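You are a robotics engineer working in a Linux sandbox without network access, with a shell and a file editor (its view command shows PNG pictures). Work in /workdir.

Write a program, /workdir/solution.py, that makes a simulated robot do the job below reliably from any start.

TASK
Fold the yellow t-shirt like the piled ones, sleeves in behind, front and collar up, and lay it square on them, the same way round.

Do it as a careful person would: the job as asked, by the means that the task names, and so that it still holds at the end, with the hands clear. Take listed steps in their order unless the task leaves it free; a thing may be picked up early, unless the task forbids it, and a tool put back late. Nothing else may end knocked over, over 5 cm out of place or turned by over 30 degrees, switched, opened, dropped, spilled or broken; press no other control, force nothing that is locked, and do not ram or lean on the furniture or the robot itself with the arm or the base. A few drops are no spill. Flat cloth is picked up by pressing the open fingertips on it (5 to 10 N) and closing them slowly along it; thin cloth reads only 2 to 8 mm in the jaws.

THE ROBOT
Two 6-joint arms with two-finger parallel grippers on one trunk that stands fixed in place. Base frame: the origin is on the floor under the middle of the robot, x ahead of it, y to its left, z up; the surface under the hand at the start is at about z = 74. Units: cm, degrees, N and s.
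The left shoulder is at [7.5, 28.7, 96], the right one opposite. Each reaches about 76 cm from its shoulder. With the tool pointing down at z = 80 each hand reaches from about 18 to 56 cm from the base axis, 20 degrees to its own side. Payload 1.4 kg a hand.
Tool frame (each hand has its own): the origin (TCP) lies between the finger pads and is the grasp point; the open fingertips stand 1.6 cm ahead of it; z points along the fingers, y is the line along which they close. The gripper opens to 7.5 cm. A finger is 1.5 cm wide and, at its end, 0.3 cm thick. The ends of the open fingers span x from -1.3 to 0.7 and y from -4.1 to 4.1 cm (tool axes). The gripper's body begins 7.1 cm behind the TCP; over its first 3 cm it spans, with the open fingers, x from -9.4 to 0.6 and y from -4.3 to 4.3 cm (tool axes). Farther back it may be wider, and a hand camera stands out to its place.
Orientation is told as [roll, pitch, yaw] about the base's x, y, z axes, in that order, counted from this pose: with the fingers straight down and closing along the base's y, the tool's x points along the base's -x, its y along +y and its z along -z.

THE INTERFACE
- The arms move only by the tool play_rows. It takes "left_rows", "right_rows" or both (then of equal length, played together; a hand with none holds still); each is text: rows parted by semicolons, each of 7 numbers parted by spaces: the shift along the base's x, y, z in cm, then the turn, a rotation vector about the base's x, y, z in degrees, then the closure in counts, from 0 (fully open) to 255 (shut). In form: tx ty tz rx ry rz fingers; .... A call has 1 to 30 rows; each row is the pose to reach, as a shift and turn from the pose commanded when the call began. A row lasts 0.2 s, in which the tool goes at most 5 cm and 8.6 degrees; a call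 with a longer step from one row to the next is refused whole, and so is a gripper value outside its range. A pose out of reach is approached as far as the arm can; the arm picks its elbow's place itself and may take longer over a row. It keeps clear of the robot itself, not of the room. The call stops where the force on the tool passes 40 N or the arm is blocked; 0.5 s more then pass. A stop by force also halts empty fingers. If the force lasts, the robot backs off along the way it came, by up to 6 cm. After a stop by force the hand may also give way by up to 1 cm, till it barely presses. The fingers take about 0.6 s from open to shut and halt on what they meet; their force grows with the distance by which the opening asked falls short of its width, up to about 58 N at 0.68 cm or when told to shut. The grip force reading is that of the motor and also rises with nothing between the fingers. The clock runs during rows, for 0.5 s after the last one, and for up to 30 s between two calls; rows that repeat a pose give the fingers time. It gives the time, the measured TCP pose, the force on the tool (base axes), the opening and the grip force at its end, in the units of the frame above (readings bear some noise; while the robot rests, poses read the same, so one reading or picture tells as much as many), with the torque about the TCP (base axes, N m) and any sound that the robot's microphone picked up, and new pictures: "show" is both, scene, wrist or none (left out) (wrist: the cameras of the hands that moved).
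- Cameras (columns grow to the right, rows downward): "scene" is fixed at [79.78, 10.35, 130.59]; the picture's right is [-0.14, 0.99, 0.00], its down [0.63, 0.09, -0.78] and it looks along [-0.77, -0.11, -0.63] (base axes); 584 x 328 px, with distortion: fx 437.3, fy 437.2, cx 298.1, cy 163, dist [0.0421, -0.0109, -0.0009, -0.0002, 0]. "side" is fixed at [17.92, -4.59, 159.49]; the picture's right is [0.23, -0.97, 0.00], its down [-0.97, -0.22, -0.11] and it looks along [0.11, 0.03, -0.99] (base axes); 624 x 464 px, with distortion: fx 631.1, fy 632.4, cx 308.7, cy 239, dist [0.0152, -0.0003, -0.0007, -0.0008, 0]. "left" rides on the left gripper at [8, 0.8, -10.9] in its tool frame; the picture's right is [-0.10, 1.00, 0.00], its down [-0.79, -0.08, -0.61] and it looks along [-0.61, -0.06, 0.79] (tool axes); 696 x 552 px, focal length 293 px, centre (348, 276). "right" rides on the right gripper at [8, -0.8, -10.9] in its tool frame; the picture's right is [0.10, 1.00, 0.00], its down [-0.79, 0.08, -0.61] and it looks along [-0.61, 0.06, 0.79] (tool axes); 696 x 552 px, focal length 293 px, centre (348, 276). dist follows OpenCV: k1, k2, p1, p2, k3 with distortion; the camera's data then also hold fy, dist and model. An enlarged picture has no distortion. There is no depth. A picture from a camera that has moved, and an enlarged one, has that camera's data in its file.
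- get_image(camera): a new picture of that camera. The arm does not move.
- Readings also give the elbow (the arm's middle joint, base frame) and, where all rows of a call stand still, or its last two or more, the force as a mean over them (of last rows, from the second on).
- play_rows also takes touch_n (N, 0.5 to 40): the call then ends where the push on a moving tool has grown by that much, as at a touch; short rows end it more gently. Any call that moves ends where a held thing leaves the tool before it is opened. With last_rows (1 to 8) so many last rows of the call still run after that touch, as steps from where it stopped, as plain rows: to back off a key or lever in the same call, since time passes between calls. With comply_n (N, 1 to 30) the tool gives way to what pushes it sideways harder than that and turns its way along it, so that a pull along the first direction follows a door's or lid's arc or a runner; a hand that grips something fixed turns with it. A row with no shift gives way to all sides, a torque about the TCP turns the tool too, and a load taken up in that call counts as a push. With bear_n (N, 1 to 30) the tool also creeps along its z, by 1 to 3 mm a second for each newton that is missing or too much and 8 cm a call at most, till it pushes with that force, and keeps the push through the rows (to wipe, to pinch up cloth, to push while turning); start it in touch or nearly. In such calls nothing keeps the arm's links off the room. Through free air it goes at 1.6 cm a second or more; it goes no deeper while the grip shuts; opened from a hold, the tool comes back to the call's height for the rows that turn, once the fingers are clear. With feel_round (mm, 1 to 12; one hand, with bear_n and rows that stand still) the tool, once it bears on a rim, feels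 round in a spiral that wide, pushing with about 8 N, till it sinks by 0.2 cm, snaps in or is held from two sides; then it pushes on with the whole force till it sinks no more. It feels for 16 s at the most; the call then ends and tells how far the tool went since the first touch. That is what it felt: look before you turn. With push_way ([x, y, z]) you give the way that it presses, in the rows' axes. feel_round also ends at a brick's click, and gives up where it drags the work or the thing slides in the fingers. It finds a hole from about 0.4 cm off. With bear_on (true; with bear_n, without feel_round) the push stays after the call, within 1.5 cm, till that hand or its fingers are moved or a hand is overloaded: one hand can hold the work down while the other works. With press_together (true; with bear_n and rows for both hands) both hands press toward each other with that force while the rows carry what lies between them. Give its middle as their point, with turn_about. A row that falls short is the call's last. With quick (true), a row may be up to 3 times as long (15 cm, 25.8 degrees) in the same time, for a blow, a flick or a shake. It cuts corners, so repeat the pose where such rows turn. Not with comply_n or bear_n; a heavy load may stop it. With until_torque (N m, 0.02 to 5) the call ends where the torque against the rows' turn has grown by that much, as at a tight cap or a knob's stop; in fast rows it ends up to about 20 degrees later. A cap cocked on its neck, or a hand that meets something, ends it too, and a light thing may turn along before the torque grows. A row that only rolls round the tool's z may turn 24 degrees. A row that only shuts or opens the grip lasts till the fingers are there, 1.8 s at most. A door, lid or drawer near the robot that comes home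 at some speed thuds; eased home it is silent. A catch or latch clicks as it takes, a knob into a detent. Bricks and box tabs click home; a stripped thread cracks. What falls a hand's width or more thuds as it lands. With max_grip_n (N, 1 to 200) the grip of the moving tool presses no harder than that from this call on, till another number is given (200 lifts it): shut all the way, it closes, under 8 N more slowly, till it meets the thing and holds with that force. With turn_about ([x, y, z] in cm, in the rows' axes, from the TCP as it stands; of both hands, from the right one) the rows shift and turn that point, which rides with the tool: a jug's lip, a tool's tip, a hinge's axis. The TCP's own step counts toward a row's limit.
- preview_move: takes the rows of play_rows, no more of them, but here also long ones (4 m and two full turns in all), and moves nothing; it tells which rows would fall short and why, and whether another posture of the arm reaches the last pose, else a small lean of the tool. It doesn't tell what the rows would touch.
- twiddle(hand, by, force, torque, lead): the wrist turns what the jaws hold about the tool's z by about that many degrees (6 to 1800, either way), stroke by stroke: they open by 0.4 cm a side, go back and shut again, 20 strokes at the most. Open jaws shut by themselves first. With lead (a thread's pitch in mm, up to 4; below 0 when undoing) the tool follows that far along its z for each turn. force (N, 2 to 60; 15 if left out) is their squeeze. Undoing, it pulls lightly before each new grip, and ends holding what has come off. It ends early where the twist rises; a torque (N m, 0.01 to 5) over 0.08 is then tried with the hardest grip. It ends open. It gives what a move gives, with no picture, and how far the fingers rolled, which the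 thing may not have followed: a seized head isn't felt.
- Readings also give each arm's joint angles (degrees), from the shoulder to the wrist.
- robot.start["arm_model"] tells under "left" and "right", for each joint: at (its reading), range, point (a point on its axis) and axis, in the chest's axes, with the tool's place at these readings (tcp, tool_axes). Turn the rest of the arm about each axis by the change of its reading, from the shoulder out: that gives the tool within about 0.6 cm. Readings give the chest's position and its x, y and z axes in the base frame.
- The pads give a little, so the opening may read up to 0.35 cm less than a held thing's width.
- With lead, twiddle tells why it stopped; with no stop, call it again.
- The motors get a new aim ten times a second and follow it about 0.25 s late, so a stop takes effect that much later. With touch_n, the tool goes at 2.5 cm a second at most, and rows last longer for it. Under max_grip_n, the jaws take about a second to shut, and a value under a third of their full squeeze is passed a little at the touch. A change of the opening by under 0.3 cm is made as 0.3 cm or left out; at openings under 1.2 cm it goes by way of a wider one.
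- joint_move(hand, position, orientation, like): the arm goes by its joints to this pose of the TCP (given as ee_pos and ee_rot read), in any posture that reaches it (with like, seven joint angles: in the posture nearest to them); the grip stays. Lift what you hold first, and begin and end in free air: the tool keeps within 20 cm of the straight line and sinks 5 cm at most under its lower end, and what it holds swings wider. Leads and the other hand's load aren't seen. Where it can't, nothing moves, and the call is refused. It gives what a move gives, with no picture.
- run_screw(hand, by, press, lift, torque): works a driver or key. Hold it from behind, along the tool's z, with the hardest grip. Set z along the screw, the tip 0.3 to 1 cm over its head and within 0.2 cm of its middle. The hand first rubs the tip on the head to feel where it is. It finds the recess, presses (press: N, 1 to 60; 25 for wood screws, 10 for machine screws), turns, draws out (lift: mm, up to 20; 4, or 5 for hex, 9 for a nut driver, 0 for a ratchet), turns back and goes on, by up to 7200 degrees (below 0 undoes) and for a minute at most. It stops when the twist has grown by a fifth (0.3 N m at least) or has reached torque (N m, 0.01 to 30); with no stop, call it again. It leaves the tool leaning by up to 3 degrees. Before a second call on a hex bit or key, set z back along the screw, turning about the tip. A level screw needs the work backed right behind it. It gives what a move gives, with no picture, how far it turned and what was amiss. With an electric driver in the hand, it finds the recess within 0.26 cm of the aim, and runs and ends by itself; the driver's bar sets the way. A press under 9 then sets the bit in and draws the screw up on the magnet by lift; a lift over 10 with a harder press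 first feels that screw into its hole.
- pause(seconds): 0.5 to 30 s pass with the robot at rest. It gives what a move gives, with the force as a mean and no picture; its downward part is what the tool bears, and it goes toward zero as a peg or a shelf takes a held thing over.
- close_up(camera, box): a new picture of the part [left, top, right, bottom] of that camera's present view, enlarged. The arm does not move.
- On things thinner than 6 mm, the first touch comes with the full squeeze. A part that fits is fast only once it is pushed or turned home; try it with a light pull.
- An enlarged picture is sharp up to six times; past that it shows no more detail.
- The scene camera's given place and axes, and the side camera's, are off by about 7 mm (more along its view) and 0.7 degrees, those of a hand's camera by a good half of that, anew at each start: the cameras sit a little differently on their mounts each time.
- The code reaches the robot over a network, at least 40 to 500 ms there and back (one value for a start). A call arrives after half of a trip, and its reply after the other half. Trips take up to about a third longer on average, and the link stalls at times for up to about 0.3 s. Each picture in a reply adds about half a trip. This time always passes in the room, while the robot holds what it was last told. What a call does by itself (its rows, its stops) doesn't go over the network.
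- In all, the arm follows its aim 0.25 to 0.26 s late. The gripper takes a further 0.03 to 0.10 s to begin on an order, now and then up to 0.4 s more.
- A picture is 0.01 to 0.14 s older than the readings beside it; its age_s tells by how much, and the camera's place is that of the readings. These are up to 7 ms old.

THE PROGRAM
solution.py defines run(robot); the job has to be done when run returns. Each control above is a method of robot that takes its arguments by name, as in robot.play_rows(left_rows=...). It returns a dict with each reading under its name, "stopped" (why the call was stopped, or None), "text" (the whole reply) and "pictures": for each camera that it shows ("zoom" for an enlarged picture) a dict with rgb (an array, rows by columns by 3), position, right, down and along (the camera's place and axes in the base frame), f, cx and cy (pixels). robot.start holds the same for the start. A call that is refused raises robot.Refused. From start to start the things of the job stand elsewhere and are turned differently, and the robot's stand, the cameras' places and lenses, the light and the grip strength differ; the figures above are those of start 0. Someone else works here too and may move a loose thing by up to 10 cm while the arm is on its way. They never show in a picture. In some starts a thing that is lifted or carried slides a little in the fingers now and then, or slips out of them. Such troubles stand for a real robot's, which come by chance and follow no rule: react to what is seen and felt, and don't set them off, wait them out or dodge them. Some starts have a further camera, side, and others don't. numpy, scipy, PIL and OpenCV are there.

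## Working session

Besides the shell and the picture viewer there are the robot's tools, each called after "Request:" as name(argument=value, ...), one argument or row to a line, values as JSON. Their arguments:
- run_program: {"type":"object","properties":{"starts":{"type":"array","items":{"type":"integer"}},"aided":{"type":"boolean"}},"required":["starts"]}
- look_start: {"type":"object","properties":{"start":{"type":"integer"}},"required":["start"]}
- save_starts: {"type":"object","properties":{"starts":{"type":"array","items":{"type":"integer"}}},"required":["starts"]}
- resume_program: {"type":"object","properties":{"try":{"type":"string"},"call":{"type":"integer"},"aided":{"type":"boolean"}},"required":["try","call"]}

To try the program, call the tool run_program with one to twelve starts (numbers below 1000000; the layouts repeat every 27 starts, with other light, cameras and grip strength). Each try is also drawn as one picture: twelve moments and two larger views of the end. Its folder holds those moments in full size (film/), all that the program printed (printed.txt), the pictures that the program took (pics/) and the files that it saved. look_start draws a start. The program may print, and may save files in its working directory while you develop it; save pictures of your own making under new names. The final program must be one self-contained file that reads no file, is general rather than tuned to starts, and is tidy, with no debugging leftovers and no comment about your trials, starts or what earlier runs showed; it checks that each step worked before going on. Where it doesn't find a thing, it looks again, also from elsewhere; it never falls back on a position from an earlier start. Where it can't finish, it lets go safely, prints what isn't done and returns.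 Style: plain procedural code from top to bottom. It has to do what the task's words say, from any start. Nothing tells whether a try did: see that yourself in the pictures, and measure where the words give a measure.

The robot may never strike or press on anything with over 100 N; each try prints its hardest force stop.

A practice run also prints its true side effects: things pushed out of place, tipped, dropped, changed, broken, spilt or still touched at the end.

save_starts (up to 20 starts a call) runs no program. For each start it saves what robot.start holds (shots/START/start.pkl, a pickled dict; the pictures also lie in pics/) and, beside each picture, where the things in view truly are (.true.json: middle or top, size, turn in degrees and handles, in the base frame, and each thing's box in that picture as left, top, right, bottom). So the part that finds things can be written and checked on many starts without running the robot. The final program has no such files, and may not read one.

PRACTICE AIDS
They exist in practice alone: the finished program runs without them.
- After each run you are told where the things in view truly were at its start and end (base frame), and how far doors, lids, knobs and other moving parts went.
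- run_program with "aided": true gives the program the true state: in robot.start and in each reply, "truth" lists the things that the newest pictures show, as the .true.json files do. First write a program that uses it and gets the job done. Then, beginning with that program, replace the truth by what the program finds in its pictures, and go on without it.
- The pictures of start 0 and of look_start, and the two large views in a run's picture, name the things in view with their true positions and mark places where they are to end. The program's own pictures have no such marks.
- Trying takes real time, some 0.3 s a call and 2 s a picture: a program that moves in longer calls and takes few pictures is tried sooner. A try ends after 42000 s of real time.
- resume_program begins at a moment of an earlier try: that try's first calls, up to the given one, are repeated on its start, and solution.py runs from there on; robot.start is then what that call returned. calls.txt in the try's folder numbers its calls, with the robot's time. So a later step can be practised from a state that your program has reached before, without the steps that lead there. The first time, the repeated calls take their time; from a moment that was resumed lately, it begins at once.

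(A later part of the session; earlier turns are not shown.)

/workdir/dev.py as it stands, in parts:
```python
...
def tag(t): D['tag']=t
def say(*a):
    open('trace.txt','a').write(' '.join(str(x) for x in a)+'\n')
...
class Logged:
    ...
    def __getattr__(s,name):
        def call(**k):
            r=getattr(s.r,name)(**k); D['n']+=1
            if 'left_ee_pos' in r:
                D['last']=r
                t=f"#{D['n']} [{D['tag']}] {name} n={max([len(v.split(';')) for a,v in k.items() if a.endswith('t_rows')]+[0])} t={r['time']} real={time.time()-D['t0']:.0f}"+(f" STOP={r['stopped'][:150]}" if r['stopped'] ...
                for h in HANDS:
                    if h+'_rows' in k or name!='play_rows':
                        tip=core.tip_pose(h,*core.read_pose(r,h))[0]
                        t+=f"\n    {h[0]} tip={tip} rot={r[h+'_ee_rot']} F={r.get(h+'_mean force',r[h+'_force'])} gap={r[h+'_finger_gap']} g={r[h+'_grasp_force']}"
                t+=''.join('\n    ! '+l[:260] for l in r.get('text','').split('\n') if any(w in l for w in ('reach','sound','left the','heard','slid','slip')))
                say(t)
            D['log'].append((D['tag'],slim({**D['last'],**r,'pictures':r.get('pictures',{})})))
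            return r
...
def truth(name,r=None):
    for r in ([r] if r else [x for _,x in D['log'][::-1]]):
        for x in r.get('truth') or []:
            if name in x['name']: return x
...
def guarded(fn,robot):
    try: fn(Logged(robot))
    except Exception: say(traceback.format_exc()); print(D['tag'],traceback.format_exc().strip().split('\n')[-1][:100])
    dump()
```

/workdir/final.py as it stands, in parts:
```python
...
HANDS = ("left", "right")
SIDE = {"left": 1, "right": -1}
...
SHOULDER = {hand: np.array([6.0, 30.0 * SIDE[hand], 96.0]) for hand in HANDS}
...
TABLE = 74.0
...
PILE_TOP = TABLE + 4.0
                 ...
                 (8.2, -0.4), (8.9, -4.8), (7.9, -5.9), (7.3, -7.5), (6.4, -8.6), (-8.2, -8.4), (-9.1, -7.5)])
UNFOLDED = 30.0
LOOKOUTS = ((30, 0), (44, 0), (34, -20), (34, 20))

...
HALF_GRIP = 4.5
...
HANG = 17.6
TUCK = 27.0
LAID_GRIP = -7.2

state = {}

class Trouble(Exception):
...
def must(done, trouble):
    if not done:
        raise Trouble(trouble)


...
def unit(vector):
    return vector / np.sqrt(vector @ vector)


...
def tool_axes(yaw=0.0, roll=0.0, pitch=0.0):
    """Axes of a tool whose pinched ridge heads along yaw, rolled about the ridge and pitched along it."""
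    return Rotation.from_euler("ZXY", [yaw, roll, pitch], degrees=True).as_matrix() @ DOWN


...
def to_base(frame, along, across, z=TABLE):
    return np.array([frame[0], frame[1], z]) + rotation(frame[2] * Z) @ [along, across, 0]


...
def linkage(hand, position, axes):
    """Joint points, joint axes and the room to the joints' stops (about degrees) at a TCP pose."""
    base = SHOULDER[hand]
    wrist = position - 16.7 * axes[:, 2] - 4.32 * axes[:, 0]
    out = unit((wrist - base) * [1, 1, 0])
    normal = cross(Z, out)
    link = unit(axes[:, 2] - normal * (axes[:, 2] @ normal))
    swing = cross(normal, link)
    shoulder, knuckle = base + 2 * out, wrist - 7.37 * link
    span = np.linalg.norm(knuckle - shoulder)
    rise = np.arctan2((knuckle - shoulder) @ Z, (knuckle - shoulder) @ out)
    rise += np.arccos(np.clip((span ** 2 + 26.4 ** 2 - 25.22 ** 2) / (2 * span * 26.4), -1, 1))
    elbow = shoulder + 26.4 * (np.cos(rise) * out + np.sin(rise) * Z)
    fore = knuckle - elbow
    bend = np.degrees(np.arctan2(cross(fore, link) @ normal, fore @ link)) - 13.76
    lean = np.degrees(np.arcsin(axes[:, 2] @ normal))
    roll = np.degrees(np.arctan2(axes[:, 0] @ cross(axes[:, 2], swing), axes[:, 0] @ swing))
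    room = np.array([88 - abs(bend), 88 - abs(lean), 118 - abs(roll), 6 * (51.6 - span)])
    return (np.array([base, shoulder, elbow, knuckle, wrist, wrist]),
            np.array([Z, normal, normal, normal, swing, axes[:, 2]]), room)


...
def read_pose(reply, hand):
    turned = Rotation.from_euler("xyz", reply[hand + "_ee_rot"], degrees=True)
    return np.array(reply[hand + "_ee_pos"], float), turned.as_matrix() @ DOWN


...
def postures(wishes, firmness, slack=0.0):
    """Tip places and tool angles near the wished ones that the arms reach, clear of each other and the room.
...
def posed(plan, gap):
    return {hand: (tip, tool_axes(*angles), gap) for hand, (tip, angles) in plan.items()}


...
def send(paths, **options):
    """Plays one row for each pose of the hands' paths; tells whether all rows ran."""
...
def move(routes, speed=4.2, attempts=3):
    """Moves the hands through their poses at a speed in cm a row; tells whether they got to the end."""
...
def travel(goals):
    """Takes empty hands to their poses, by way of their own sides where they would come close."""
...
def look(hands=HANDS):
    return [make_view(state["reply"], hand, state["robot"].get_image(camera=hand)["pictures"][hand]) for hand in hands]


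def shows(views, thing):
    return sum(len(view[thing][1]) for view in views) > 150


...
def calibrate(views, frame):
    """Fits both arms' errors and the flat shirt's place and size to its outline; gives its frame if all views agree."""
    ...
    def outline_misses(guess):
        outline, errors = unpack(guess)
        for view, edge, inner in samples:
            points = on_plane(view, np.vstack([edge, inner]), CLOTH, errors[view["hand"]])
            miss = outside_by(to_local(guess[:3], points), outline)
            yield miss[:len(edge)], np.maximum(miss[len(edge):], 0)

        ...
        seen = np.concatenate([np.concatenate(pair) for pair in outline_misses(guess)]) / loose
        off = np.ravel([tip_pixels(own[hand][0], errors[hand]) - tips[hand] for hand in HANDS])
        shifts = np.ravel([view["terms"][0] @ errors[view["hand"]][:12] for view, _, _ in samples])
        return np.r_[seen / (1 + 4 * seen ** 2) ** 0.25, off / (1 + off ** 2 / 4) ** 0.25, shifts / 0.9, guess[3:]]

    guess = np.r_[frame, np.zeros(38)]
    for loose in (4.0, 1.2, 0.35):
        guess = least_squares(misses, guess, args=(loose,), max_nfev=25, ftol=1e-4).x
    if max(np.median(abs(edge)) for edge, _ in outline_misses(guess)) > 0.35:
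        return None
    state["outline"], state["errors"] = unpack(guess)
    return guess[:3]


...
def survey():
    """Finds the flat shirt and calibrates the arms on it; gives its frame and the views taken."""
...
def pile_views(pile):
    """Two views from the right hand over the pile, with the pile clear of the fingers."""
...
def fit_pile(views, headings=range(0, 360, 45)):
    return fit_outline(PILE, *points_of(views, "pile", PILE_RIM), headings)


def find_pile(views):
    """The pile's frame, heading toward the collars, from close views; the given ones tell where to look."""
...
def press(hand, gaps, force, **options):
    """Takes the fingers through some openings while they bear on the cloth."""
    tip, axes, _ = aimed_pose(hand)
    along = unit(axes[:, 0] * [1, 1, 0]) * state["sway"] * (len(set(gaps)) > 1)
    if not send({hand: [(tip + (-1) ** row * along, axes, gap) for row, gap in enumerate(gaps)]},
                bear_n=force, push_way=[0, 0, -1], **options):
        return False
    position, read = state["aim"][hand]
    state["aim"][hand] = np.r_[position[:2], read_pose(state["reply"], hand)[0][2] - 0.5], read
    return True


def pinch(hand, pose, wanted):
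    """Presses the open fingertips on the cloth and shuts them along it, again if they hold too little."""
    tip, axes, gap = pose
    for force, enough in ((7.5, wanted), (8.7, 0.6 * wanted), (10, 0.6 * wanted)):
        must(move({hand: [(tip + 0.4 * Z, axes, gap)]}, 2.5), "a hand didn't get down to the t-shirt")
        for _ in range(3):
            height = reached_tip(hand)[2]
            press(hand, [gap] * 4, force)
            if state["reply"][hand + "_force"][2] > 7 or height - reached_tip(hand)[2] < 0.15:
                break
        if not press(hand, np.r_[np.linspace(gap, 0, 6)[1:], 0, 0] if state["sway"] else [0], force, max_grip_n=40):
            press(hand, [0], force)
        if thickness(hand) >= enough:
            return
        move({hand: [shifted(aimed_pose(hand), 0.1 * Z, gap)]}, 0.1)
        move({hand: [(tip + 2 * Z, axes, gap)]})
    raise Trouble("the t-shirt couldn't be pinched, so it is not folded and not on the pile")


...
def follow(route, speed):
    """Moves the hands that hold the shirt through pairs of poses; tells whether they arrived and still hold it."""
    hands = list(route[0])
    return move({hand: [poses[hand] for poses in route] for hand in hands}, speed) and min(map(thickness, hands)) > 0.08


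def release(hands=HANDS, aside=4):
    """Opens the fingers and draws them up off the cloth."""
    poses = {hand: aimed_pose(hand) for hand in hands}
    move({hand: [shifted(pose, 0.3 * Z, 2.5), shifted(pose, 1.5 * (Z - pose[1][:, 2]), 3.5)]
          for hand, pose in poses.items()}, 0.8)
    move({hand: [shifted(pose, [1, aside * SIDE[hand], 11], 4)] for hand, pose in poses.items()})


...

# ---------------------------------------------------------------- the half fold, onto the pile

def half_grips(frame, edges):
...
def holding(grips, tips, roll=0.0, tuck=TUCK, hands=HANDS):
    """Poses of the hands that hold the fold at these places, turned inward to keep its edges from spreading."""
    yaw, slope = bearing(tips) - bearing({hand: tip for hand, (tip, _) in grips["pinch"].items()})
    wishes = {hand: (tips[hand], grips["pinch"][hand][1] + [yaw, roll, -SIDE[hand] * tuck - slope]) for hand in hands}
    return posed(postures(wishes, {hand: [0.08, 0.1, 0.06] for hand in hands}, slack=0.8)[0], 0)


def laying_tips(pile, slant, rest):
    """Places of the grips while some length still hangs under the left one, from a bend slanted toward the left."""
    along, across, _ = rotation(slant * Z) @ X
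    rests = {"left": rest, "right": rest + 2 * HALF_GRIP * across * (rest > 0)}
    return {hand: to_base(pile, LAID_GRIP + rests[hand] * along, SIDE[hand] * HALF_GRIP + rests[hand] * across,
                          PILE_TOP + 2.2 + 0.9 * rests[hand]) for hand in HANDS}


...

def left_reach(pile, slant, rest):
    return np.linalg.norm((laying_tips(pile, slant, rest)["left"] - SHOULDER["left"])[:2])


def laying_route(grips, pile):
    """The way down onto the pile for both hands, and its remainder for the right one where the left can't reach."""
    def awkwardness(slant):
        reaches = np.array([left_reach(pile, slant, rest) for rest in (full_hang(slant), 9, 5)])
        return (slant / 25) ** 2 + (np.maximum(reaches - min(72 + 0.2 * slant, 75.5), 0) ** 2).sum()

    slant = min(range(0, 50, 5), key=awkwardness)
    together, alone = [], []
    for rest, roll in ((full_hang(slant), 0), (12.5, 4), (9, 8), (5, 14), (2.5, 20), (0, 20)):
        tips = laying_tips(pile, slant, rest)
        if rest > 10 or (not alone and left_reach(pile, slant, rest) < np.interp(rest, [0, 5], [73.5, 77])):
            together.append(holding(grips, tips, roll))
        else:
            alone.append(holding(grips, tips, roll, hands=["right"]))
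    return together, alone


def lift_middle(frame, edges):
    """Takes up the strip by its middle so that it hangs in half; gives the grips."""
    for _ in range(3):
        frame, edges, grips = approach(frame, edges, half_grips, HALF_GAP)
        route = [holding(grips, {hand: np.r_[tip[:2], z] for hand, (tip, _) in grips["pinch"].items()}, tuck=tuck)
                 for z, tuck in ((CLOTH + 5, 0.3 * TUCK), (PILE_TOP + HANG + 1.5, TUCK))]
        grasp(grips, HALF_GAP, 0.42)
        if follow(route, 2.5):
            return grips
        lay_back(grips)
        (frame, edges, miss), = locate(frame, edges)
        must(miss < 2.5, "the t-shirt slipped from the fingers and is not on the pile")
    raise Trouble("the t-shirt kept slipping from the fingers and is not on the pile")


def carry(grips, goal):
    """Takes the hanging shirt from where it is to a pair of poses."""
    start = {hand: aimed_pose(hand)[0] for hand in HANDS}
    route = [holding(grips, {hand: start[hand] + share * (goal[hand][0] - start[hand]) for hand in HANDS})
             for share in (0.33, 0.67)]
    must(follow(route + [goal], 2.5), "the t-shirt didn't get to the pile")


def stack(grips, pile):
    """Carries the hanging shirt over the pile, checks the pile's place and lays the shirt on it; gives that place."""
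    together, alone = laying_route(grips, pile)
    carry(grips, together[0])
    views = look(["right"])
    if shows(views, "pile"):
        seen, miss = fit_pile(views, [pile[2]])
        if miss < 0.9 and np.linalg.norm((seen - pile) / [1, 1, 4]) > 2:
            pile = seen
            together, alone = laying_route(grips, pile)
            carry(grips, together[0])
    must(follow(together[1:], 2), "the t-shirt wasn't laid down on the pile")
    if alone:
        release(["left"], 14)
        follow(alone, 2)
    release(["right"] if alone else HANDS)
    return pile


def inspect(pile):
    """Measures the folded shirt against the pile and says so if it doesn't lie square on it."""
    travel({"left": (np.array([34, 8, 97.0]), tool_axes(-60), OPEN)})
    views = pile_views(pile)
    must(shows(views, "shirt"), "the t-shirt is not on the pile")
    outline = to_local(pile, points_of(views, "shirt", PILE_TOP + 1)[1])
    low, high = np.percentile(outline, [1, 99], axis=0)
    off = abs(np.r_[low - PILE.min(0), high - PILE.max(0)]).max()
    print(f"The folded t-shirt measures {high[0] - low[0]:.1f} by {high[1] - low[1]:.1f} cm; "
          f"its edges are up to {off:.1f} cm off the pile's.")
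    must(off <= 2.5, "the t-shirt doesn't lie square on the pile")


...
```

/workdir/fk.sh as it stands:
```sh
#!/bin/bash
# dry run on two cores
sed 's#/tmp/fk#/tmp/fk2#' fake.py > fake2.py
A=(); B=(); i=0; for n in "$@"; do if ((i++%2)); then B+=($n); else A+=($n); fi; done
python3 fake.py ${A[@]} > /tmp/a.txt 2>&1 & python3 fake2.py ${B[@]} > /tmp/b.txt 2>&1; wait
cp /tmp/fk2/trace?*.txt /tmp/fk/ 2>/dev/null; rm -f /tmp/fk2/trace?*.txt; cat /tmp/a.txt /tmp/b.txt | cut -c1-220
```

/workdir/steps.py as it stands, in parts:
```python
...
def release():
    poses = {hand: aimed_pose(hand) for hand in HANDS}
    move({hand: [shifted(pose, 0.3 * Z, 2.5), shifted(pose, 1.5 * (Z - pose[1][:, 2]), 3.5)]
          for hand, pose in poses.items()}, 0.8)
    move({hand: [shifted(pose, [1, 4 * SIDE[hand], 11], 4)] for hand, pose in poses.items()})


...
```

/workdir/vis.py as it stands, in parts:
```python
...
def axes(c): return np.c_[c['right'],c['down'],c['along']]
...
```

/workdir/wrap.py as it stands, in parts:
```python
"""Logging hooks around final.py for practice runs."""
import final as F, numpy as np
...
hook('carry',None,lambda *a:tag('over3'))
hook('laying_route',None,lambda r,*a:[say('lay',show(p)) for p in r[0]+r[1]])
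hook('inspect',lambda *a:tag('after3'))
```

```bash
cd /workdir && cp final.py final_v1.py && python3 - <<'E'
s=open('final.py').read()
s=s.replace("room = np.array([88 - abs(bend),","room = np.array([79 - abs(bend),")
s=s.replace('''    if max(np.median(abs(edge)) for edge, _ in outline_misses(guess)) > 0.35:
        return None
''','''    agreeing = [view for (view, _, _), (edge, _) in zip(samples, outline_misses(guess)) if np.median(abs(edge)) < 0.35]
    if len(agreeing) < len(samples):
        return calibrate(agreeing, guess[:3]) if len(agreeing) == len(samples) - 1 > 5 else None
''')
s=s.replace('''    along = unit(axes[:, 0] * [1, 1, 0]) * state["sway"] * (len(set(gaps)) > 1)
    if not send({hand: [(tip + (-1) ** row * along, axes, gap) for row, gap in enumerate(gaps)]},
                bear_n=force, push_way=[0, 0, -1], **options):''','''    if not send({hand: [(tip, axes, gap) for gap in gaps]}, bear_n=force, push_way=[0, 0, -1], **options):''')
s=s.replace('''        if not press(hand, np.r_[np.linspace(gap, 0, 6)[1:], 0, 0] if state["sway"] else [0], force, max_grip_n=40):''','''        if not press(hand, [0], force, max_grip_n=40):''')
s=s.replace('''# ---------------------------------------------------------------- the half fold, onto the pile
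''','''# ---------------------------------------------------------------- sliding the pile

def left_reach(pile):
    """How far the left hand has to reach to lay the shirt on the pile."""
    return max(np.linalg.norm((to_base(pile, along, HALF_GRIP) - SHOULDER["left"])[:2])
               for along in (LAID_GRIP, LAID_GRIP + HANG))


def handy_place(pile):
    """The nearest frame, along an arc to the left, where both hands reach over the pile with ease."""
    for shift in range(3, 26):
        places = [np.r_[to_base(pile + [0, 0, turn / 2], 0, shift)[:2], pile[2] + turn] for turn in range(3 * shift)]
        place = next((place for place in places if left_reach(place) < EASY_REACH), None)
        if place is not None:
            return place
    raise Trouble("the pile is out of reach, so the t-shirt is not on it")


def push_line(start, goal, side):
    """Ends of the straight push on one side of the pile that takes it from one frame to another."""
    def turn_error(ends):
        way, arm = (ends[1] - ends[0])[:2], start[:2] - ends[0][:2]
        lead = np.arctan2(way[0] * arm[1] - way[1] * arm[0], way @ arm)
        growth = np.exp(np.linalg.norm(way) * np.linalg.norm(arm) / (arm @ arm + PILE_RADIUS ** 2))
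        return abs(np.degrees(2 * np.arctan(growth * np.tan(lead / 2)) - lead) - goal[2] + start[2])

    return min(([to_base(frame, along, side * PILE_SIDE, TABLE + 1) for frame in (start, goal)]
                for along in np.arange(-6, 6, 0.25)), key=turn_error)


def slide(start, goal, side):
    """Pushes the pile at its lowest shirt, with the shut fingers of the right hand."""
    first, last = push_line(start, goal, side)
    poses = []
    for frame, tip, back, up in ((start, first, 5, 10), (start, first, 3, 0), (start, first, 0, 0),
                                 (goal, last, 0, 0), (goal, last, 3, 0.5), (goal, last, 5, 10)):
        angles = np.array([frame[2] - 15, -45, 0] if side > 0 else [frame[2] - 75, 0, 12])
        wish = tip + to_base([0, 0, frame[2]], 0, side * back, up), angles
        poses.append(posed(postures({"right": wish}, {"right": [0.05, 0.2, 0.1]})[0], 0.5)["right"])
    must(travel({"right": poses[0]}) and move({"right": poses[1:2]}, 2.5), "the hand didn't get beside the pile")
    move({"right": poses[2:4] + poses[3:4]}, 1.2)
    move({"right": poses[4:]})


# ---------------------------------------------------------------- the half fold, onto the pile
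''')
s=s.replace('''def left_reach(pile, slant, rest):
    return np.linalg.norm((laying_tips(pile, slant, rest)["left"] - SHOULDER["left"])[:2])


''','')
a=s.index('def laying_tips'); b=s.index('def lift_middle')
s=s[:a]+'''def laying_route(grips, pile):
    """The way from where the shirt hangs just clear of the pile, down and back until it lies on it."""
    return [holding(grips, {hand: to_base(pile, LAID_GRIP + rest, SIDE[hand] * HALF_GRIP, PILE_TOP + 2.2 + 0.9 * rest)
                            for hand in HANDS}, roll)
            for rest, roll in ((HANG + 1, 0), (12.5, 4), (9, 8), (5, 14), (2.5, 20), (0, 20))]


'''+s[b:]
a=s.index('    together, alone = laying_route(grips, pile)'); b=s.index('def inspect')
s=s[:a]+'''    route = laying_route(grips, pile)
    carry(grips, route[0])
    views = look(["right"])
    if shows(views, "pile"):
        seen, miss = fit_pile(views, [pile[2]])
        if miss < 0.9 and np.linalg.norm((seen - pile) / [1, 1, 4]) > 2:
            pile = seen
            route = laying_route(grips, pile)
            carry(grips, route[0])
    must(follow(route[1:], 2), "the t-shirt wasn't laid down on the pile")
    release()
    return pile


'''+s[b:]
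s=s.replace('def release(hands=HANDS, aside=4):','def release(hands=HANDS):').replace('[1, aside * SIDE[hand], 11], 4)]','[1, 4 * SIDE[hand], 11], 4)]')
s=s.replace('LAID_GRIP = -7.2\n','LAID_GRIP = -7.2\nEASY_REACH = 71.0\n').replace('UNFOLDED = 30.0\n','PILE_SIDE = 9.0\nPILE_RADIUS = 7.0\nUNFOLDED = 30.0\n')
open('final.py','w').write(s)
s=open('wrap.py').read()
s=s.replace("for p in r[0]+r[1]]","for p in r]")
open('wrap.py','w').write(s)
E
cat > solution.py <<'E'
import sys; sys.path.insert(0,'/workdir')
from wrap import *
def tp(): return np.array([np.r_[truth(c)['centre'],truth(c)['yaw']+90] for c in('blue','red')]).ravel()
def main(robot):
    F.state.update(robot=robot, reply=robot.start, errors={h: np.zeros(18) for h in HANDS},aim={h: F.read_pose(robot.start,h) for h in HANDS}, gap={h:F.OPEN for h in HANDS})
    frame,views=F.survey()
    F.travel({'left':(np.array([34,15,97.]),F.tool_axes(-60),F.OPEN)})
    home=F.find_pile([v for v in views if v['hand']=='right']); say('T0',tp(),home)
    goal=F.handy_place(home); say('goal',goal,F.push_line(home,goal,-1)); tag('slide1')
    F.slide(home,goal,-1); pile=F.fit_pile(F.pile_views(goal))[0]; say('T1',tp(),pile)
    say('back',F.push_line(pile,home,1)); tag('slide2')
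    F.slide(pile,home,1); pile=F.fit_pile(F.pile_views(home))[0]; say('T2',tp(),pile)
def run(robot): guarded(main,robot)
E
./fk.sh 15 21 25 26 14 11 7 8 3 12 6 10; for n in 15 21 25 26 14 11 7 8 3 12 6 10; do grep -hE "^goal" /tmp/fk/trace$n.txt; done; grep -A1 slide /tmp/fk/trace21.txt | grep tip
```

```text
15 room 6 time 43 {}
25 room 5 time 44 {}
14 room 8 time 44 {}
7 room 10 time 42 {}
3 room 9 time 42 {}
6 room 7 time 43 {}
21 room 8 time 45 {}
26 room 5 time 43 {}
11 room 9 time 43 {}
8 room 8 time 42 {}
12 room 6 time 43 {}
10 room 8 time 42 {}
goal [ 42.37 -29.8    8.  ] [array([ 38.53, -51.95,  75.  ]), array([ 46.59, -38.29,  75.  ])]
goal [ 37.16 -37.29  22.9 ] [array([ 45.47, -57.66,  75.  ]), array([ 40.66, -45.58,  75.  ])]
goal [ 36.09 -38.2   23.88] [array([ 41.73, -55.42,  75.  ]), array([ 41.11, -45.82,  75.  ])]
goal [ 42.96 -31.96  18.09] [array([ 45.58, -51.06,  75.  ]), array([ 47.89, -39.82,  75.  ])]
goal [ 32.34 -37.82  11.9 ] [array([ 33.97, -54.  ,  75.  ]), array([ 36.4 , -46.16,  75.  ])]
goal [ 33.72 -37.28  34.04] [array([ 43.24, -51.36,  75.  ]), array([ 38.76, -44.73,  75.  ])]
goal [ 38.82 -30.3   -0.94] [array([ 34.57, -49.16,  75.  ]), array([ 41.18, -39.33,  75.  ])]
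goal [ 40.19 -36.    30.19] [array([ 47.74, -48.97,  75.  ]), array([ 44.72, -43.78,  75.  ])]
goal [ 38.25 -37.07  24.93] [array([ 43.86, -51.31,  75.  ]), array([ 44.31, -44.18,  75.  ])]
goal [ 38.85 -34.16  13.83] [array([ 41.87, -48.09,  75.  ]), array([ 43.19, -42.36,  75.  ])]
goal [ 35.61 -35.72  11.07] [array([ 38.11, -49.69,  75.  ]), array([ 39.3 , -44.17,  75.  ])]
goal [ 35.2 -37.7  28. ] [array([ 42.24, -50.94,  75.  ]), array([ 39.42, -45.64,  75.  ])]
    r tip=[ 36.19 -56.37  85.  ] rot=[np.float64(0.08095451673612024), np.float64(11.793651521411535), np.float64(-103.35180010810667)] F=[-0.9, -0.9, 0.2] gap=0.5 g=0.0
    r tip=[ 37.13 -54.6   75.  ] rot=[np.float64(8.00818586592681e-05), np.float64(12.000044676665642), np.float64(-103.00447197988534)] F=[-0.9, -0.9, 0.2] gap=0.5 g=0.0
    r tip=[ 46.59 -38.29  75.  ] rot=[np.float64(8.008185864654588e-05), np.float64(12.000044676665642), np.float64(-67.00447197988538)] F=[-0.9, -0.9, 0.2] gap=0.5 g=0.0
    r tip=[ 47.29 -43.24  85.  ] rot=[np.float64(1.7450789375715006), np.float64(6.622301013027485), np.float64(-73.08996222059355)] F=[-0.9, -0.9, 0.2] gap=0.5 g=0.0
    r tip=[ 37.42 -28.6   99.45] rot=[np.float64(10.931496828001771), np.float64(-3.9394191638144838), np.float64(-67.91285546819243)] F=[-0.9, -0.9, 0.2] gap=7.5 g=0.0
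    r tip=[ 36.02 -30.2   99.11] rot=[np.float64(-3.7232066055502973), np.float64(-12.460249083901651), np.float64(16.58188676878751)] F=[-0.9, -0.9, 0.2] gap=7.5 g=0.0
    r tip=[ 47.33 -62.3   85.  ] rot=[np.float64(1.7297311216760878), np.float64(-13.864958236265382), np.float64(-54.93638993960683)] F=[0.3, -0.5, 0.8] gap=0.5 g=0.0
    r tip=[ 46.59 -60.44  75.  ] rot=[np.float64(1.443824175135751), np.float64(-5.35485548841091), np.float64(-56.54557972369249)] F=[0.3, -0.5, 0.8] gap=0.5 g=0.0
    r tip=[ 40.66 -45.58  75.  ] rot=[np.float64(0.00016255674672833315), np.float64(12.000187849544824), np.float64(-52.103316358909694)] F=[0.3, -0.5, 0.8] gap=0.5 g=0.0
    r tip=[ 42.6  -50.19  85.  ] rot=[np.float64(0.961821584502089), np.float64(3.625371343577684), np.float64(-54.907534789231605)] F=[0.3, -0.5, 0.8] gap=0.5 g=0.0
    r tip=[ 51.78 -32.95  85.  ] rot=[np.float64(-44.71853796074214), np.float64(-8.361885196032953), np.float64(-0.7448272942767075)] F=[-0.9, -0.9, 0.2] gap=0.5 g=0.0
    r tip=[ 50.84 -34.71  75.  ] rot=[np.float64(-44.20620053397588), np.float64(-6.559225585290673), np.float64(-10.370211633000247)] F=[-0.9, -0.9, 0.2] gap=0.5 g=0.0
    r tip=[ 49.41 -37.35  75.  ] rot=[np.float64(-44.24697351211636), np.float64(-5.662547426328838), np.float64(-14.948964847459214)] F=[-0.9, -0.9, 0.2] gap=0.5 g=0.0
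    r tip=[ 51.76 -32.94  85.  ] rot=[np.float64(-44.71687107472203), np.float64(-8.354919654717563), np.float64(-0.7559267960740569)] F=[-0.9, -0.9, 0.2] gap=0.5 g=0.0
    r tip=[ 32.52 -35.11  99.45] rot=[np.float64(9.397319671772877), np.float64(-6.368449708195852), np.float64(-67.38091247848584)] F=[0.3, -0.5, 0.8] gap=7.5 g=0.0
    r tip=[ 35.14 -39.73  99.29] rot=[np.float64(9.336547772092068), np.float64(-8.016244974273445), np.float64(-68.2662151062728)] F=[-0.9, -0.9, 0.2] gap=7.5 g=0.0
    r tip=[ 34.27 -41.29  99.22] rot=[np.float64(-7.977482622575748), np.float64(-9.710652814982039), np.float64(18.01661470796184)] F=[-0.9, -0.9, 0.2] gap=7.5 g=0.0
    r tip=[ 31.55 -36.64  99.32] rot=[np.float64(-6.028461224557467), np.float64(-10.01258123564702), np.float64(16.934645378991476)] F=[0.3, -0.5, 0.8] gap=7.5 g=0.0
```

```bash
cd /workdir && sed -i "s|'s#/tmp/fk#/tmp/fk2#'|'s#/tmp/fk#/tmp/fk2#g'|" fk.sh && sed -i "s/rot={r\[h+'_ee_rot'\]}/rot={np.round(r[h+'_ee_rot'],1)}/" dev.py
```

```text
(no output)
```

Request:
run_program(
  starts=[15,21,25,26,14,11,7,8,3,12,6,10],
  aided=true,
)

```text
start 15: the program ran to its end; ended at 64 s after 32 calls; force stops 0; side effects: none; picture: runs/015_start15/film.png
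truly, at the start (base frame, cm): yellow t-shirt middle [41.5, -5.9, 74.2], its own corners (two of the hem, then the upper outer ends) [[20.9, 9.1, 74.2], [21.0, -21.0, 74.2], [51.6, -28.9, 74.3], [51.5, 17.1, 74.3]], the middle of its top edge [59.5, -5.8, 74.2], 100% lying open; folded blue t-shirt middle [42.1, -49.3, 77.0], turned -68.0 degrees; folded red t-shirt middle [42.3, -48.3, 75.0], turned -71.0 degrees; washing basket middle [51.8, 34.8, 77.5], turned -90.0 degrees
truly, at the end (base frame, cm): yellow t-shirt middle [41.5, -5.9, 74.2], its own corners (two of the hem, then the upper outer ends) [[20.9, 9.1, 74.2], [21.0, -21.0, 74.2], [51.6, -28.9, 74.3], [51.5, 17.1, 74.3]], the middle of its top edge [59.5, -5.8, 74.2], 100% lying open; folded blue t-shirt middle [42.1, -48.8, 77.0], turned -67.0 degrees; folded red t-shirt middle [42.6, -48.6, 75.0], turned -70.0 degrees; washing basket middle [51.8, 34.8, 77.5], turned -90.0 degrees

start 21: the program ran to its end; ended at 59 s after 32 calls; force stops 0; side effects: none; picture: runs/015_start21/film.png
truly, at the start (base frame, cm): yellow t-shirt middle [42.0, -1.2, 74.2], its own corners (two of the hem, then the upper outer ends) [[18.6, 9.0, 74.2], [25.3, -20.4, 74.2], [56.9, -21.4, 74.3], [46.7, 23.5, 74.3]], the middle of its top edge [59.5, 2.8, 74.2], 100% lying open; folded blue t-shirt middle [40.1, -42.6, 77.0], turned -118.0 degrees; folded red t-shirt middle [40.3, -42.3, 75.0], turned -121.0 degrees; washing basket middle [51.8, 39.8, 77.5], turned -90.0 degrees
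truly, at the end (base frame, cm): yellow t-shirt middle [42.0, -1.2, 74.2], its own corners (two of the hem, then the upper outer ends) [[18.6, 9.0, 74.2], [25.3, -20.4, 74.2], [56.9, -21.4, 74.3], [46.7, 23.5, 74.3]], the middle of its top edge [59.5, 2.8, 74.2], 100% lying open; folded blue t-shirt middle [41.2, -43.2, 77.0], turned -120.0 degrees; folded red t-shirt middle [41.0, -43.2, 75.0], turned -123.0 degrees; washing basket middle [51.8, 39.8, 77.5], turned -90.0 degrees

start 25: the program ran to its end; ended at 56 s after 32 calls; force stops 0; side effects: none; picture: runs/015_start25/film.png
truly, at the start (base frame, cm): yellow t-shirt middle [42.8, 1.7, 74.2], its own corners (two of the hem, then the upper outer ends) [[22.8, 17.4, 74.2], [21.8, -12.7, 74.2], [52.1, -21.6, 74.3], [53.6, 24.4, 74.3]], the middle of its top edge [60.8, 1.1, 74.2], 100% lying open; folded blue t-shirt middle [44.1, -41.9, 77.0], turned -95.0 degrees; folded red t-shirt middle [44.6, -41.4, 75.0], turned -98.0 degrees
truly, at the end (base frame, cm): yellow t-shirt middle [42.8, 1.7, 74.2], its own corners (two of the hem, then the upper outer ends) [[22.8, 17.4, 74.2], [21.8, -12.7, 74.2], [52.1, -21.6, 74.3], [53.6, 24.4, 74.3]], the middle of its top edge [60.8, 1.1, 74.2], 100% lying open; folded blue t-shirt middle [45.8, -41.8, 77.0], turned -95.0 degrees; folded red t-shirt middle [46.1, -42.0, 75.0], turned -98.0 degrees; washing basket middle [51.8, 44.8, 77.5], turned -90.0 degrees

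start 26: the program ran to its end; ended at 55 s after 32 calls; force stops 0; side effects: none; picture: runs/015_start26/film.png
truly, at the start (base frame, cm): yellow t-shirt middle [40.7, -3.0, 74.2], its own corners (two of the hem, then the upper outer ends) [[19.6, 11.3, 74.2], [20.8, -18.8, 74.2], [51.6, -25.6, 74.3], [49.9, 20.4, 74.3]], the middle of its top edge [58.7, -2.3, 74.2], 100% lying open; washing basket middle [46.8, 39.8, 77.5], turned -90.0 degrees; folded blue t-shirt middle [38.7, -46.8, 77.0], turned -80.0 degrees; folded red t-shirt middle [39.1, -45.9, 75.0], turned -82.0 degrees
truly, at the end (base frame, cm): yellow t-shirt middle [40.7, -3.0, 74.2], its own corners (two of the hem, then the upper outer ends) [[19.6, 11.3, 74.2], [20.8, -18.8, 74.2], [51.6, -25.6, 74.3], [49.9, 20.4, 74.3]], the middle of its top edge [58.7, -2.3, 74.2], 100% lying open; folded blue t-shirt middle [38.7, -47.0, 77.0], turned -87.0 degrees; folded red t-shirt middle [39.2, -46.9, 75.0], turned -89.0 degrees; washing basket middle [46.8, 39.8, 77.5], turned -90.0 degrees

start 14: the program ran to its end; ended at 60 s after 32 calls; force stops 0; side effects: none; picture: runs/015_start14/film.png
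truly, at the start (base frame, cm): yellow t-shirt middle [40.9, 3.6, 74.2], its own corners (two of the hem, then the upper outer ends) [[17.3, 13.1, 74.2], [24.8, -16.0, 74.2], [56.4, -16.1, 74.3], [44.9, 28.4, 74.3]], the middle of its top edge [58.3, 8.1, 74.2], 100% lying open; folded blue t-shirt middle [36.4, -40.0, 77.0], turned -117.0 degrees; folded red t-shirt middle [36.7, -39.8, 75.0], turned -120.0 degrees; washing basket middle [46.8, 44.8, 77.5], turned -90.0 degrees
truly, at the end (base frame, cm): yellow t-shirt middle [40.9, 3.6, 74.2], its own corners (two of the hem, then the upper outer ends) [[17.3, 13.1, 74.2], [24.8, -16.0, 74.2], [56.4, -16.1, 74.3], [44.9, 28.4, 74.3]], the middle of its top edge [58.3, 8.1, 74.2], 100% lying open; folded blue t-shirt middle [36.7, -39.8, 77.0], turned -115.0 degrees; folded red t-shirt middle [36.6, -40.1, 75.0], turned -118.0 degrees; washing basket middle [46.8, 44.8, 77.5], turned -90.0 degrees

start 11: the program ran to its end; ended at 56 s after 32 calls; force stops 0; side effects: none; picture: runs/015_start11/film.png
truly, at the start (base frame, cm): yellow t-shirt middle [41.3, -1.8, 74.2], its own corners (two of the hem, then the upper outer ends) [[19.3, 11.0, 74.2], [22.5, -18.9, 74.2], [53.7, -23.6, 74.3], [48.9, 22.2, 74.3]], the middle of its top edge [59.2, 0.2, 74.2], 100% lying open; folded blue t-shirt middle [32.7, -44.8, 77.0], turned -96.0 degrees; folded red t-shirt middle [33.2, -44.4, 75.0], turned -98.0 degrees; washing basket middle [51.8, 39.8, 77.5], turned -90.0 degrees
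truly, at the end (base frame, cm): yellow t-shirt middle [41.3, -1.8, 74.2], its own corners (two of the hem, then the upper outer ends) [[19.3, 11.0, 74.2], [22.5, -18.9, 74.2], [53.7, -23.6, 74.3], [48.9, 22.2, 74.3]], the middle of its top edge [59.2, 0.2, 74.2], 100% lying open; folded blue t-shirt middle [32.9, -44.8, 77.0], turned -101.0 degrees; folded red t-shirt middle [33.2, -44.7, 75.0], turned -103.0 degrees; washing basket middle [51.8, 39.8, 77.5], turned -90.0 degrees

start 7: the program ran to its end; ended at 54 s after 32 calls; force stops 0; side effects: none; picture: runs/015_start7/film.png
truly, at the start (base frame, cm): yellow t-shirt middle [46.0, 0.3, 74.2], its own corners (two of the hem, then the upper outer ends) [[24.8, 14.4, 74.2], [26.2, -15.7, 74.2], [57.1, -22.2, 74.3], [55.0, 23.8, 74.3]], the middle of its top edge [64.0, 1.2, 74.2], 100% lying open; folded blue t-shirt middle [40.0, -42.8, 77.0], turned -81.0 degrees; folded red t-shirt middle [40.5, -41.8, 75.0], turned -83.0 degrees
truly, at the end (base frame, cm): yellow t-shirt middle [46.0, 0.3, 74.2], its own corners (two of the hem, then the upper outer ends) [[24.8, 14.4, 74.2], [26.2, -15.7, 74.2], [57.1, -22.2, 74.3], [55.0, 23.8, 74.3]], the middle of its top edge [64.0, 1.2, 74.2], 100% lying open; folded blue t-shirt middle [40.1, -42.8, 77.0], turned -83.0 degrees; folded red t-shirt middle [40.7, -42.3, 75.0], turned -86.0 degrees; washing basket middle [56.8, 39.8, 77.5], turned -90.0 degrees

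start 8: the program ran to its end; ended at 60 s after 32 calls; force stops 0; side effects: none; picture: runs/015_start8/film.png
truly, at the start (base frame, cm): yellow t-shirt middle [41.8, -1.7, 74.2], its own corners (two of the hem, then the upper outer ends) [[23.0, 15.4, 74.2], [19.8, -14.6, 74.2], [49.4, -25.7, 74.3], [54.2, 20.1, 74.3]], the middle of its top edge [59.7, -3.6, 74.2], 100% lying open; folded blue t-shirt middle [38.2, -43.9, 77.0], turned -56.0 degrees; folded red t-shirt middle [38.2, -43.5, 75.0], turned -59.0 degrees; washing basket middle [51.8, 39.8, 77.5], turned -90.0 degrees
truly, at the end (base frame, cm): yellow t-shirt middle [41.8, -1.7, 74.2], its own corners (two of the hem, then the upper outer ends) [[23.0, 15.4, 74.2], [19.8, -14.6, 74.2], [49.4, -25.7, 74.3], [54.2, 20.1, 74.3]], the middle of its top edge [59.7, -3.6, 74.2], 100% lying open; folded blue t-shirt middle [39.0, -43.1, 77.0], turned -51.0 degrees; folded red t-shirt middle [39.1, -43.4, 75.0], turned -54.0 degrees; washing basket middle [51.8, 39.8, 77.5], turned -90.0 degrees

start 3: the program ran to its end; ended at 65 s after 32 calls; force stops 0; side effects: none; picture: runs/015_start3/film.png
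truly, at the start (base frame, cm): yellow t-shirt middle [38.9, 0.1, 74.2], its own corners (two of the hem, then the upper outer ends) [[17.7, 14.1, 74.2], [19.2, -15.9, 74.2], [50.1, -22.3, 74.3], [47.8, 23.6, 74.3]], the middle of its top edge [56.9, 1.0, 74.2], 100% lying open; folded blue t-shirt middle [38.0, -43.0, 77.0], turned -62.0 degrees; folded red t-shirt middle [38.1, -42.2, 75.0], turned -65.0 degrees
truly, at the end (base frame, cm): yellow t-shirt middle [38.9, 0.1, 74.2], its own corners (two of the hem, then the upper outer ends) [[17.7, 14.1, 74.2], [19.2, -15.9, 74.2], [50.1, -22.3, 74.3], [47.8, 23.6, 74.3]], the middle of its top edge [56.9, 1.0, 74.2], 100% lying open; folded blue t-shirt middle [38.0, -42.5, 77.0], turned -63.0 degrees; folded red t-shirt middle [38.3, -42.2, 75.0], turned -65.0 degrees; washing basket middle [51.8, 39.8, 77.5], turned -90.0 degrees

start 12: the program ran to its end; ended at 59 s after 32 calls; force stops 0; side effects: none; picture: runs/015_start12/film.png
truly, at the start (base frame, cm): yellow t-shirt middle [45.2, 1.9, 74.2], its own corners (two of the hem, then the upper outer ends) [[24.9, 17.3, 74.2], [24.5, -12.8, 74.2], [54.9, -21.3, 74.3], [55.6, 24.7, 74.3]], the middle of its top edge [63.2, 1.6, 74.2], 100% lying open; folded blue t-shirt middle [43.2, -41.2, 77.0], turned -60.0 degrees; folded red t-shirt middle [43.2, -40.6, 75.0], turned -62.0 degrees
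truly, at the end (base frame, cm): yellow t-shirt middle [45.2, 1.9, 74.2], its own corners (two of the hem, then the upper outer ends) [[24.9, 17.3, 74.2], [24.5, -12.8, 74.2], [54.9, -21.3, 74.3], [55.6, 24.7, 74.3]], the middle of its top edge [63.2, 1.6, 74.2], 100% lying open; folded blue t-shirt middle [43.2, -40.8, 77.0], turned -59.0 degrees; folded red t-shirt middle [43.6, -40.7, 75.0], turned -62.0 degrees; washing basket middle [56.8, 44.8, 77.5], turned -90.0 degrees

start 6: the program ran to its end; ended at 70 s after 32 calls; force stops 0; side effects: none; picture: runs/015_start6/film.png
truly, at the start (base frame, cm): yellow t-shirt middle [38.2, 2.5, 74.2], its own corners (two of the hem, then the upper outer ends) [[18.4, 18.5, 74.2], [17.0, -11.6, 74.2], [47.1, -21.0, 74.3], [49.4, 25.0, 74.3]], the middle of its top edge [56.2, 1.6, 74.2], 100% lying open; folded blue t-shirt middle [39.5, -39.1, 77.0], turned -89.0 degrees; folded red t-shirt middle [40.2, -38.6, 75.0], turned -92.0 degrees; washing basket middle [51.8, 44.8, 77.5], turned -90.0 degrees
truly, at the end (base frame, cm): yellow t-shirt middle [38.2, 2.5, 74.2], its own corners (two of the hem, then the upper outer ends) [[18.4, 18.5, 74.2], [17.0, -11.6, 74.2], [47.1, -21.0, 74.3], [49.4, 25.0, 74.3]], the middle of its top edge [56.2, 1.6, 74.2], 100% lying open; folded blue t-shirt middle [39.8, -38.7, 77.0], turned -94.0 degrees; folded red t-shirt middle [40.3, -38.6, 75.0], turned -97.0 degrees; washing basket middle [51.8, 44.8, 77.5], turned -90.0 degrees

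start 10: the program ran to its end; ended at 56 s after 32 calls; force stops 0; side effects: none; picture: runs/015_start10/film.png
truly, at the start (base frame, cm): yellow t-shirt middle [53.3, 0.3, 74.2], its own corners (two of the hem, then the upper outer ends) [[32.7, 15.2, 74.2], [32.9, -14.9, 74.2], [63.5, -22.6, 74.3], [63.2, 23.4, 74.3]], the middle of its top edge [71.3, 0.4, 74.2], 100% lying open; folded blue t-shirt middle [36.1, -40.7, 77.0], turned -90.0 degrees; folded red t-shirt middle [36.6, -40.2, 75.0], turned -93.0 degrees
truly, at the end (base frame, cm): yellow t-shirt middle [53.3, 0.3, 74.2], its own corners (two of the hem, then the upper outer ends) [[32.7, 15.2, 74.2], [32.9, -14.9, 74.2], [63.5, -22.6, 74.3], [63.2, 23.4, 74.3]], the middle of its top edge [71.3, 0.4, 74.2], 100% lying open; folded blue t-shirt middle [36.5, -40.4, 77.0], turned -93.0 degrees; folded red t-shirt middle [36.9, -40.3, 75.0], turned -96.0 degrees; washing basket middle [56.8, 44.8, 77.5], turned -90.0 degrees
```

```bash
cd /workdir; for s in 15 21 25 26 14 11 7 8 3 12 6 10; do echo "== $s"; grep -E "^T[012]|^goal|STOP|!" runs/015_start$s/trace.txt | sed 's/\[array.*//' | cut -c1-150; done; grep -A1 slide runs/015_start21/trace.txt | grep -v '^--' | cut -c1-150
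```

```text
== 15
T0 [ 42.1 -49.3  77.   22.   42.3 -48.3  75.   19. ] [ 41.86 -49.35  22.49]
goal [ 36.89 -37.34  22.49] 
T1 [ 36.6 -36.6  77.   23.   37.1 -36.1  75.   20. ] [ 36.33 -36.45  23.25]
T2 [ 42.1 -48.8  77.   23.   42.6 -48.6  75.   20. ] [ 41.91 -48.73  23.78]
== 21
T0 [ 40.1 -42.6  77.  -28.   40.3 -42.3  75.  -31. ] [ 39.51 -42.52 -28.12]
goal [ 41.91 -29.74   6.88] 
T1 [ 42.1 -30.7  77.   17.   42.5 -30.   75.   14. ] [ 41.36 -30.36  18.34]
T2 [ 41.2 -43.2  77.  -30.   41.  -43.2  75.  -33. ] [ 40.61 -43.01 -30.18]
== 25
T0 [ 44.1 -41.9  77.   -5.   44.6 -41.4  75.   -8. ] [ 44.64 -41.6   -5.45]
goal [ 43.5  -31.66  18.55] 
T1 [ 42.9 -31.9  77.   26.   43.2 -31.2  75.   22. ] [ 43.4  -31.49  25.68]
T2 [ 45.8 -41.8  77.   -5.   46.1 -42.   75.   -8. ] [ 46.35 -41.51  -5.66]
== 26
T0 [ 38.7 -46.8  77.   10.   39.1 -45.9  75.    8. ] [ 38.25 -47.    10.68]
goal [ 35.67 -38.38  22.68] 
T1 [ 36.1 -37.9  77.   24.   36.4 -37.1  75.   21. ] [ 35.63 -37.98  24.95]
T2 [ 38.7 -47.   77.    3.   39.2 -46.9  75.    1. ] [ 38.33 -47.24   3.59]
== 14
T0 [ 36.4 -40.   77.  -27.   36.7 -39.8  75.  -30. ] [ 36.22 -39.98 -27.25]
goal [ 38.77 -30.31  -2.25] 
T1 [ 38.7 -30.1  77.    8.   39.3 -29.5  75.    5. ] [ 38.39 -29.92   8.13]
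T2 [ 36.7 -39.8  77.  -25.   36.6 -40.1  75.  -28. ] [ 36.49 -39.77 -25.18]
== 11
T0 [ 32.7 -44.8  77.   -6.   33.2 -44.4  75.   -8. ] [ 32.57 -44.71  -5.75]
goal [ 32.24 -37.71  11.25] 
T1 [ 32.2 -37.4  77.   15.   32.6 -36.6  75.   12. ] [ 32.03 -37.2   15.5 ]
T2 [ 32.9 -44.8  77.  -11.   33.2 -44.7  75.  -13. ] [ 32.82 -44.66 -10.67]
== 7
T0 [ 40.  -42.8  77.    9.   40.5 -41.8  75.    7. ] [ 40.65 -42.49  10.18]
goal [ 38.82 -36.78  25.18] 
T1 [ 37.7 -36.6  77.   26.   38.  -35.8  75.   23. ] [ 38.21 -36.24  27.09]
T2 [ 40.1 -42.8  77.    7.   40.7 -42.3  75.    4. ] [ 40.82 -42.57   7.71]
== 8
T0 [ 38.2 -43.9  77.   34.   38.2 -43.5  75.   31. ] [ 37.73 -44.04  34.98]
goal [ 33.14 -37.48  34.98] 
T1 [ 33.8 -36.4  77.   31.   34.  -36.2  75.   28. ] [ 33.18 -36.63  32.09]
T2 [ 39.  -43.1  77.   39.   39.1 -43.4  75.   36. ] [ 38.4  -43.16  40.29]
== 3
T0 [ 38.  -43.   77.   28.   38.1 -42.2  75.   25. ] [ 38.34 -43.15  28.58]
goal [ 35.47 -37.88  28.58] 
T1 [ 35.  -37.7  77.   28.   35.3 -37.3  75.   25. ] [ 35.23 -37.76  29.13]
T2 [ 38.  -42.5  77.   27.   38.3 -42.2  75.   25. ] [ 38.28 -42.6   28.23]
== 12
T0 [ 43.2 -41.2  77.   30.   43.2 -40.6  75.   28. ] [ 42.86 -40.81  30.51]
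goal [ 39.82 -35.64  30.51] 
T1 [ 40.  -35.5  77.   28.   40.4 -35.1  75.   26. ] [ 39.74 -34.98  28.28]
T2 [ 43.2 -40.8  77.   31.   43.6 -40.7  75.   28. ] [ 42.94 -40.28  30.98]
== 6
T0 [ 39.5 -39.1  77.    1.   40.2 -38.6  75.   -2. ] [ 39.57 -39.07   1.39]
goal [ 38.89 -34.12  14.39] 
T1 [ 38.8 -33.6  77.   20.   39.2 -32.8  75.   17. ] [ 38.73 -33.59  20.89]
T2 [ 39.8 -38.7  77.   -4.   40.3 -38.6  75.   -7. ] [ 39.81 -38.7   -3.5 ]
== 10
T0 [ 36.1 -40.7  77.    0.   36.6 -40.2  75.   -3. ] [ 35.27 -40.89   0.12]
goal [ 34.82 -35.91  10.12] 
T1 [ 35.8 -35.6  77.   13.   36.3 -34.9  75.    9. ] [ 34.96 -35.81  13.18]
T2 [ 36.5 -40.4  77.   -3.   36.9 -40.3  75.   -6. ] [ 35.72 -40.68  -2.99]
#17 [slide1] play_rows n=19 t=27.3 real=65
    r tip=[ 35.06 -56.21  84.91] rot=[   1.2    8.7 -102.9] F=[1.8, -2.8, 0.4] gap=0.53 g=0.0
#18 [slide1] play_rows n=6 t=29.1 real=69
    r tip=[ 35.97 -54.45  75.24] rot=[   1.1    8.6 -103. ] F=[-0.6, 0.0, 1.9] gap=0.53 g=0.0
#19 [slide1] play_rows n=18 t=33.4 real=82
    r tip=[ 46.02 -38.55  75.15] rot=[  2.    8.5 -69. ] F=[-4.3, 2.0, 2.2] gap=0.53 g=0.0
#20 [slide1] play_rows n=5 t=35.0 real=86
    r tip=[ 46.62 -43.29  84.61] rot=[  2.3   6.5 -71.4] F=[4.7, -2.0, -2.0] gap=0.53 g=0.1
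#21 [slide1] play_rows n=8 t=37.3 real=91
    r tip=[ 37.91 -28.4   99.59] rot=[ 11.8  -5.5 -67.6] F=[2.1, -0.2, -0.3] gap=7.5 g=0.0
#23 [slide1] play_rows n=13 t=40.9 real=99
    r tip=[ 36.35 -30.    99.24] rot=[ -4.  -12.4  14.2] F=[3.6, 0.1, 1.8] gap=7.5 g=0.0
#25 [slide2] play_rows n=8 t=44.4 real=108
    r tip=[ 41.53 -15.6   84.97] rot=[-43.8  -7.1  18.3] F=[-4.6, -3.7, 0.5] gap=0.6 g=0.2
#26 [slide2] play_rows n=6 t=46.2 real=112
    r tip=[ 42.34 -17.52  75.19] rot=[-44.9  -5.1   7.2] F=[-4.5, -3.2, 1.3] gap=0.6 g=0.0
#27 [slide2] play_rows n=19 t=50.7 real=141
    r tip=[ 48.25 -36.48  74.82] rot=[-42.8  -9.6 -20.8] F=[-3.3, 0.8, 1.2] gap=0.6 g=0.0
#28 [slide2] play_rows n=5 t=52.3 real=144
    r tip=[ 50.45 -32.12  84.4 ] rot=[-44.  -12.   -5.8] F=[4.4, 0.7, -1.4] gap=0.6 g=0.0
#29 [slide2] play_rows n=12 t=55.4 real=149
    r tip=[ 35.39 -40.23  99.28] rot=[  8.3 -10.8 -67.8] F=[2.8, -2.2, 1.3] gap=7.5 g=0.0
#31 [slide2] play_rows n=13 t=59.1 real=156
    r tip=[ 34.48 -41.32  99.34] rot=[-8.4 -9.9 15.6] F=[3.8, -0.9, 1.8] gap=7.5 g=0.0
```

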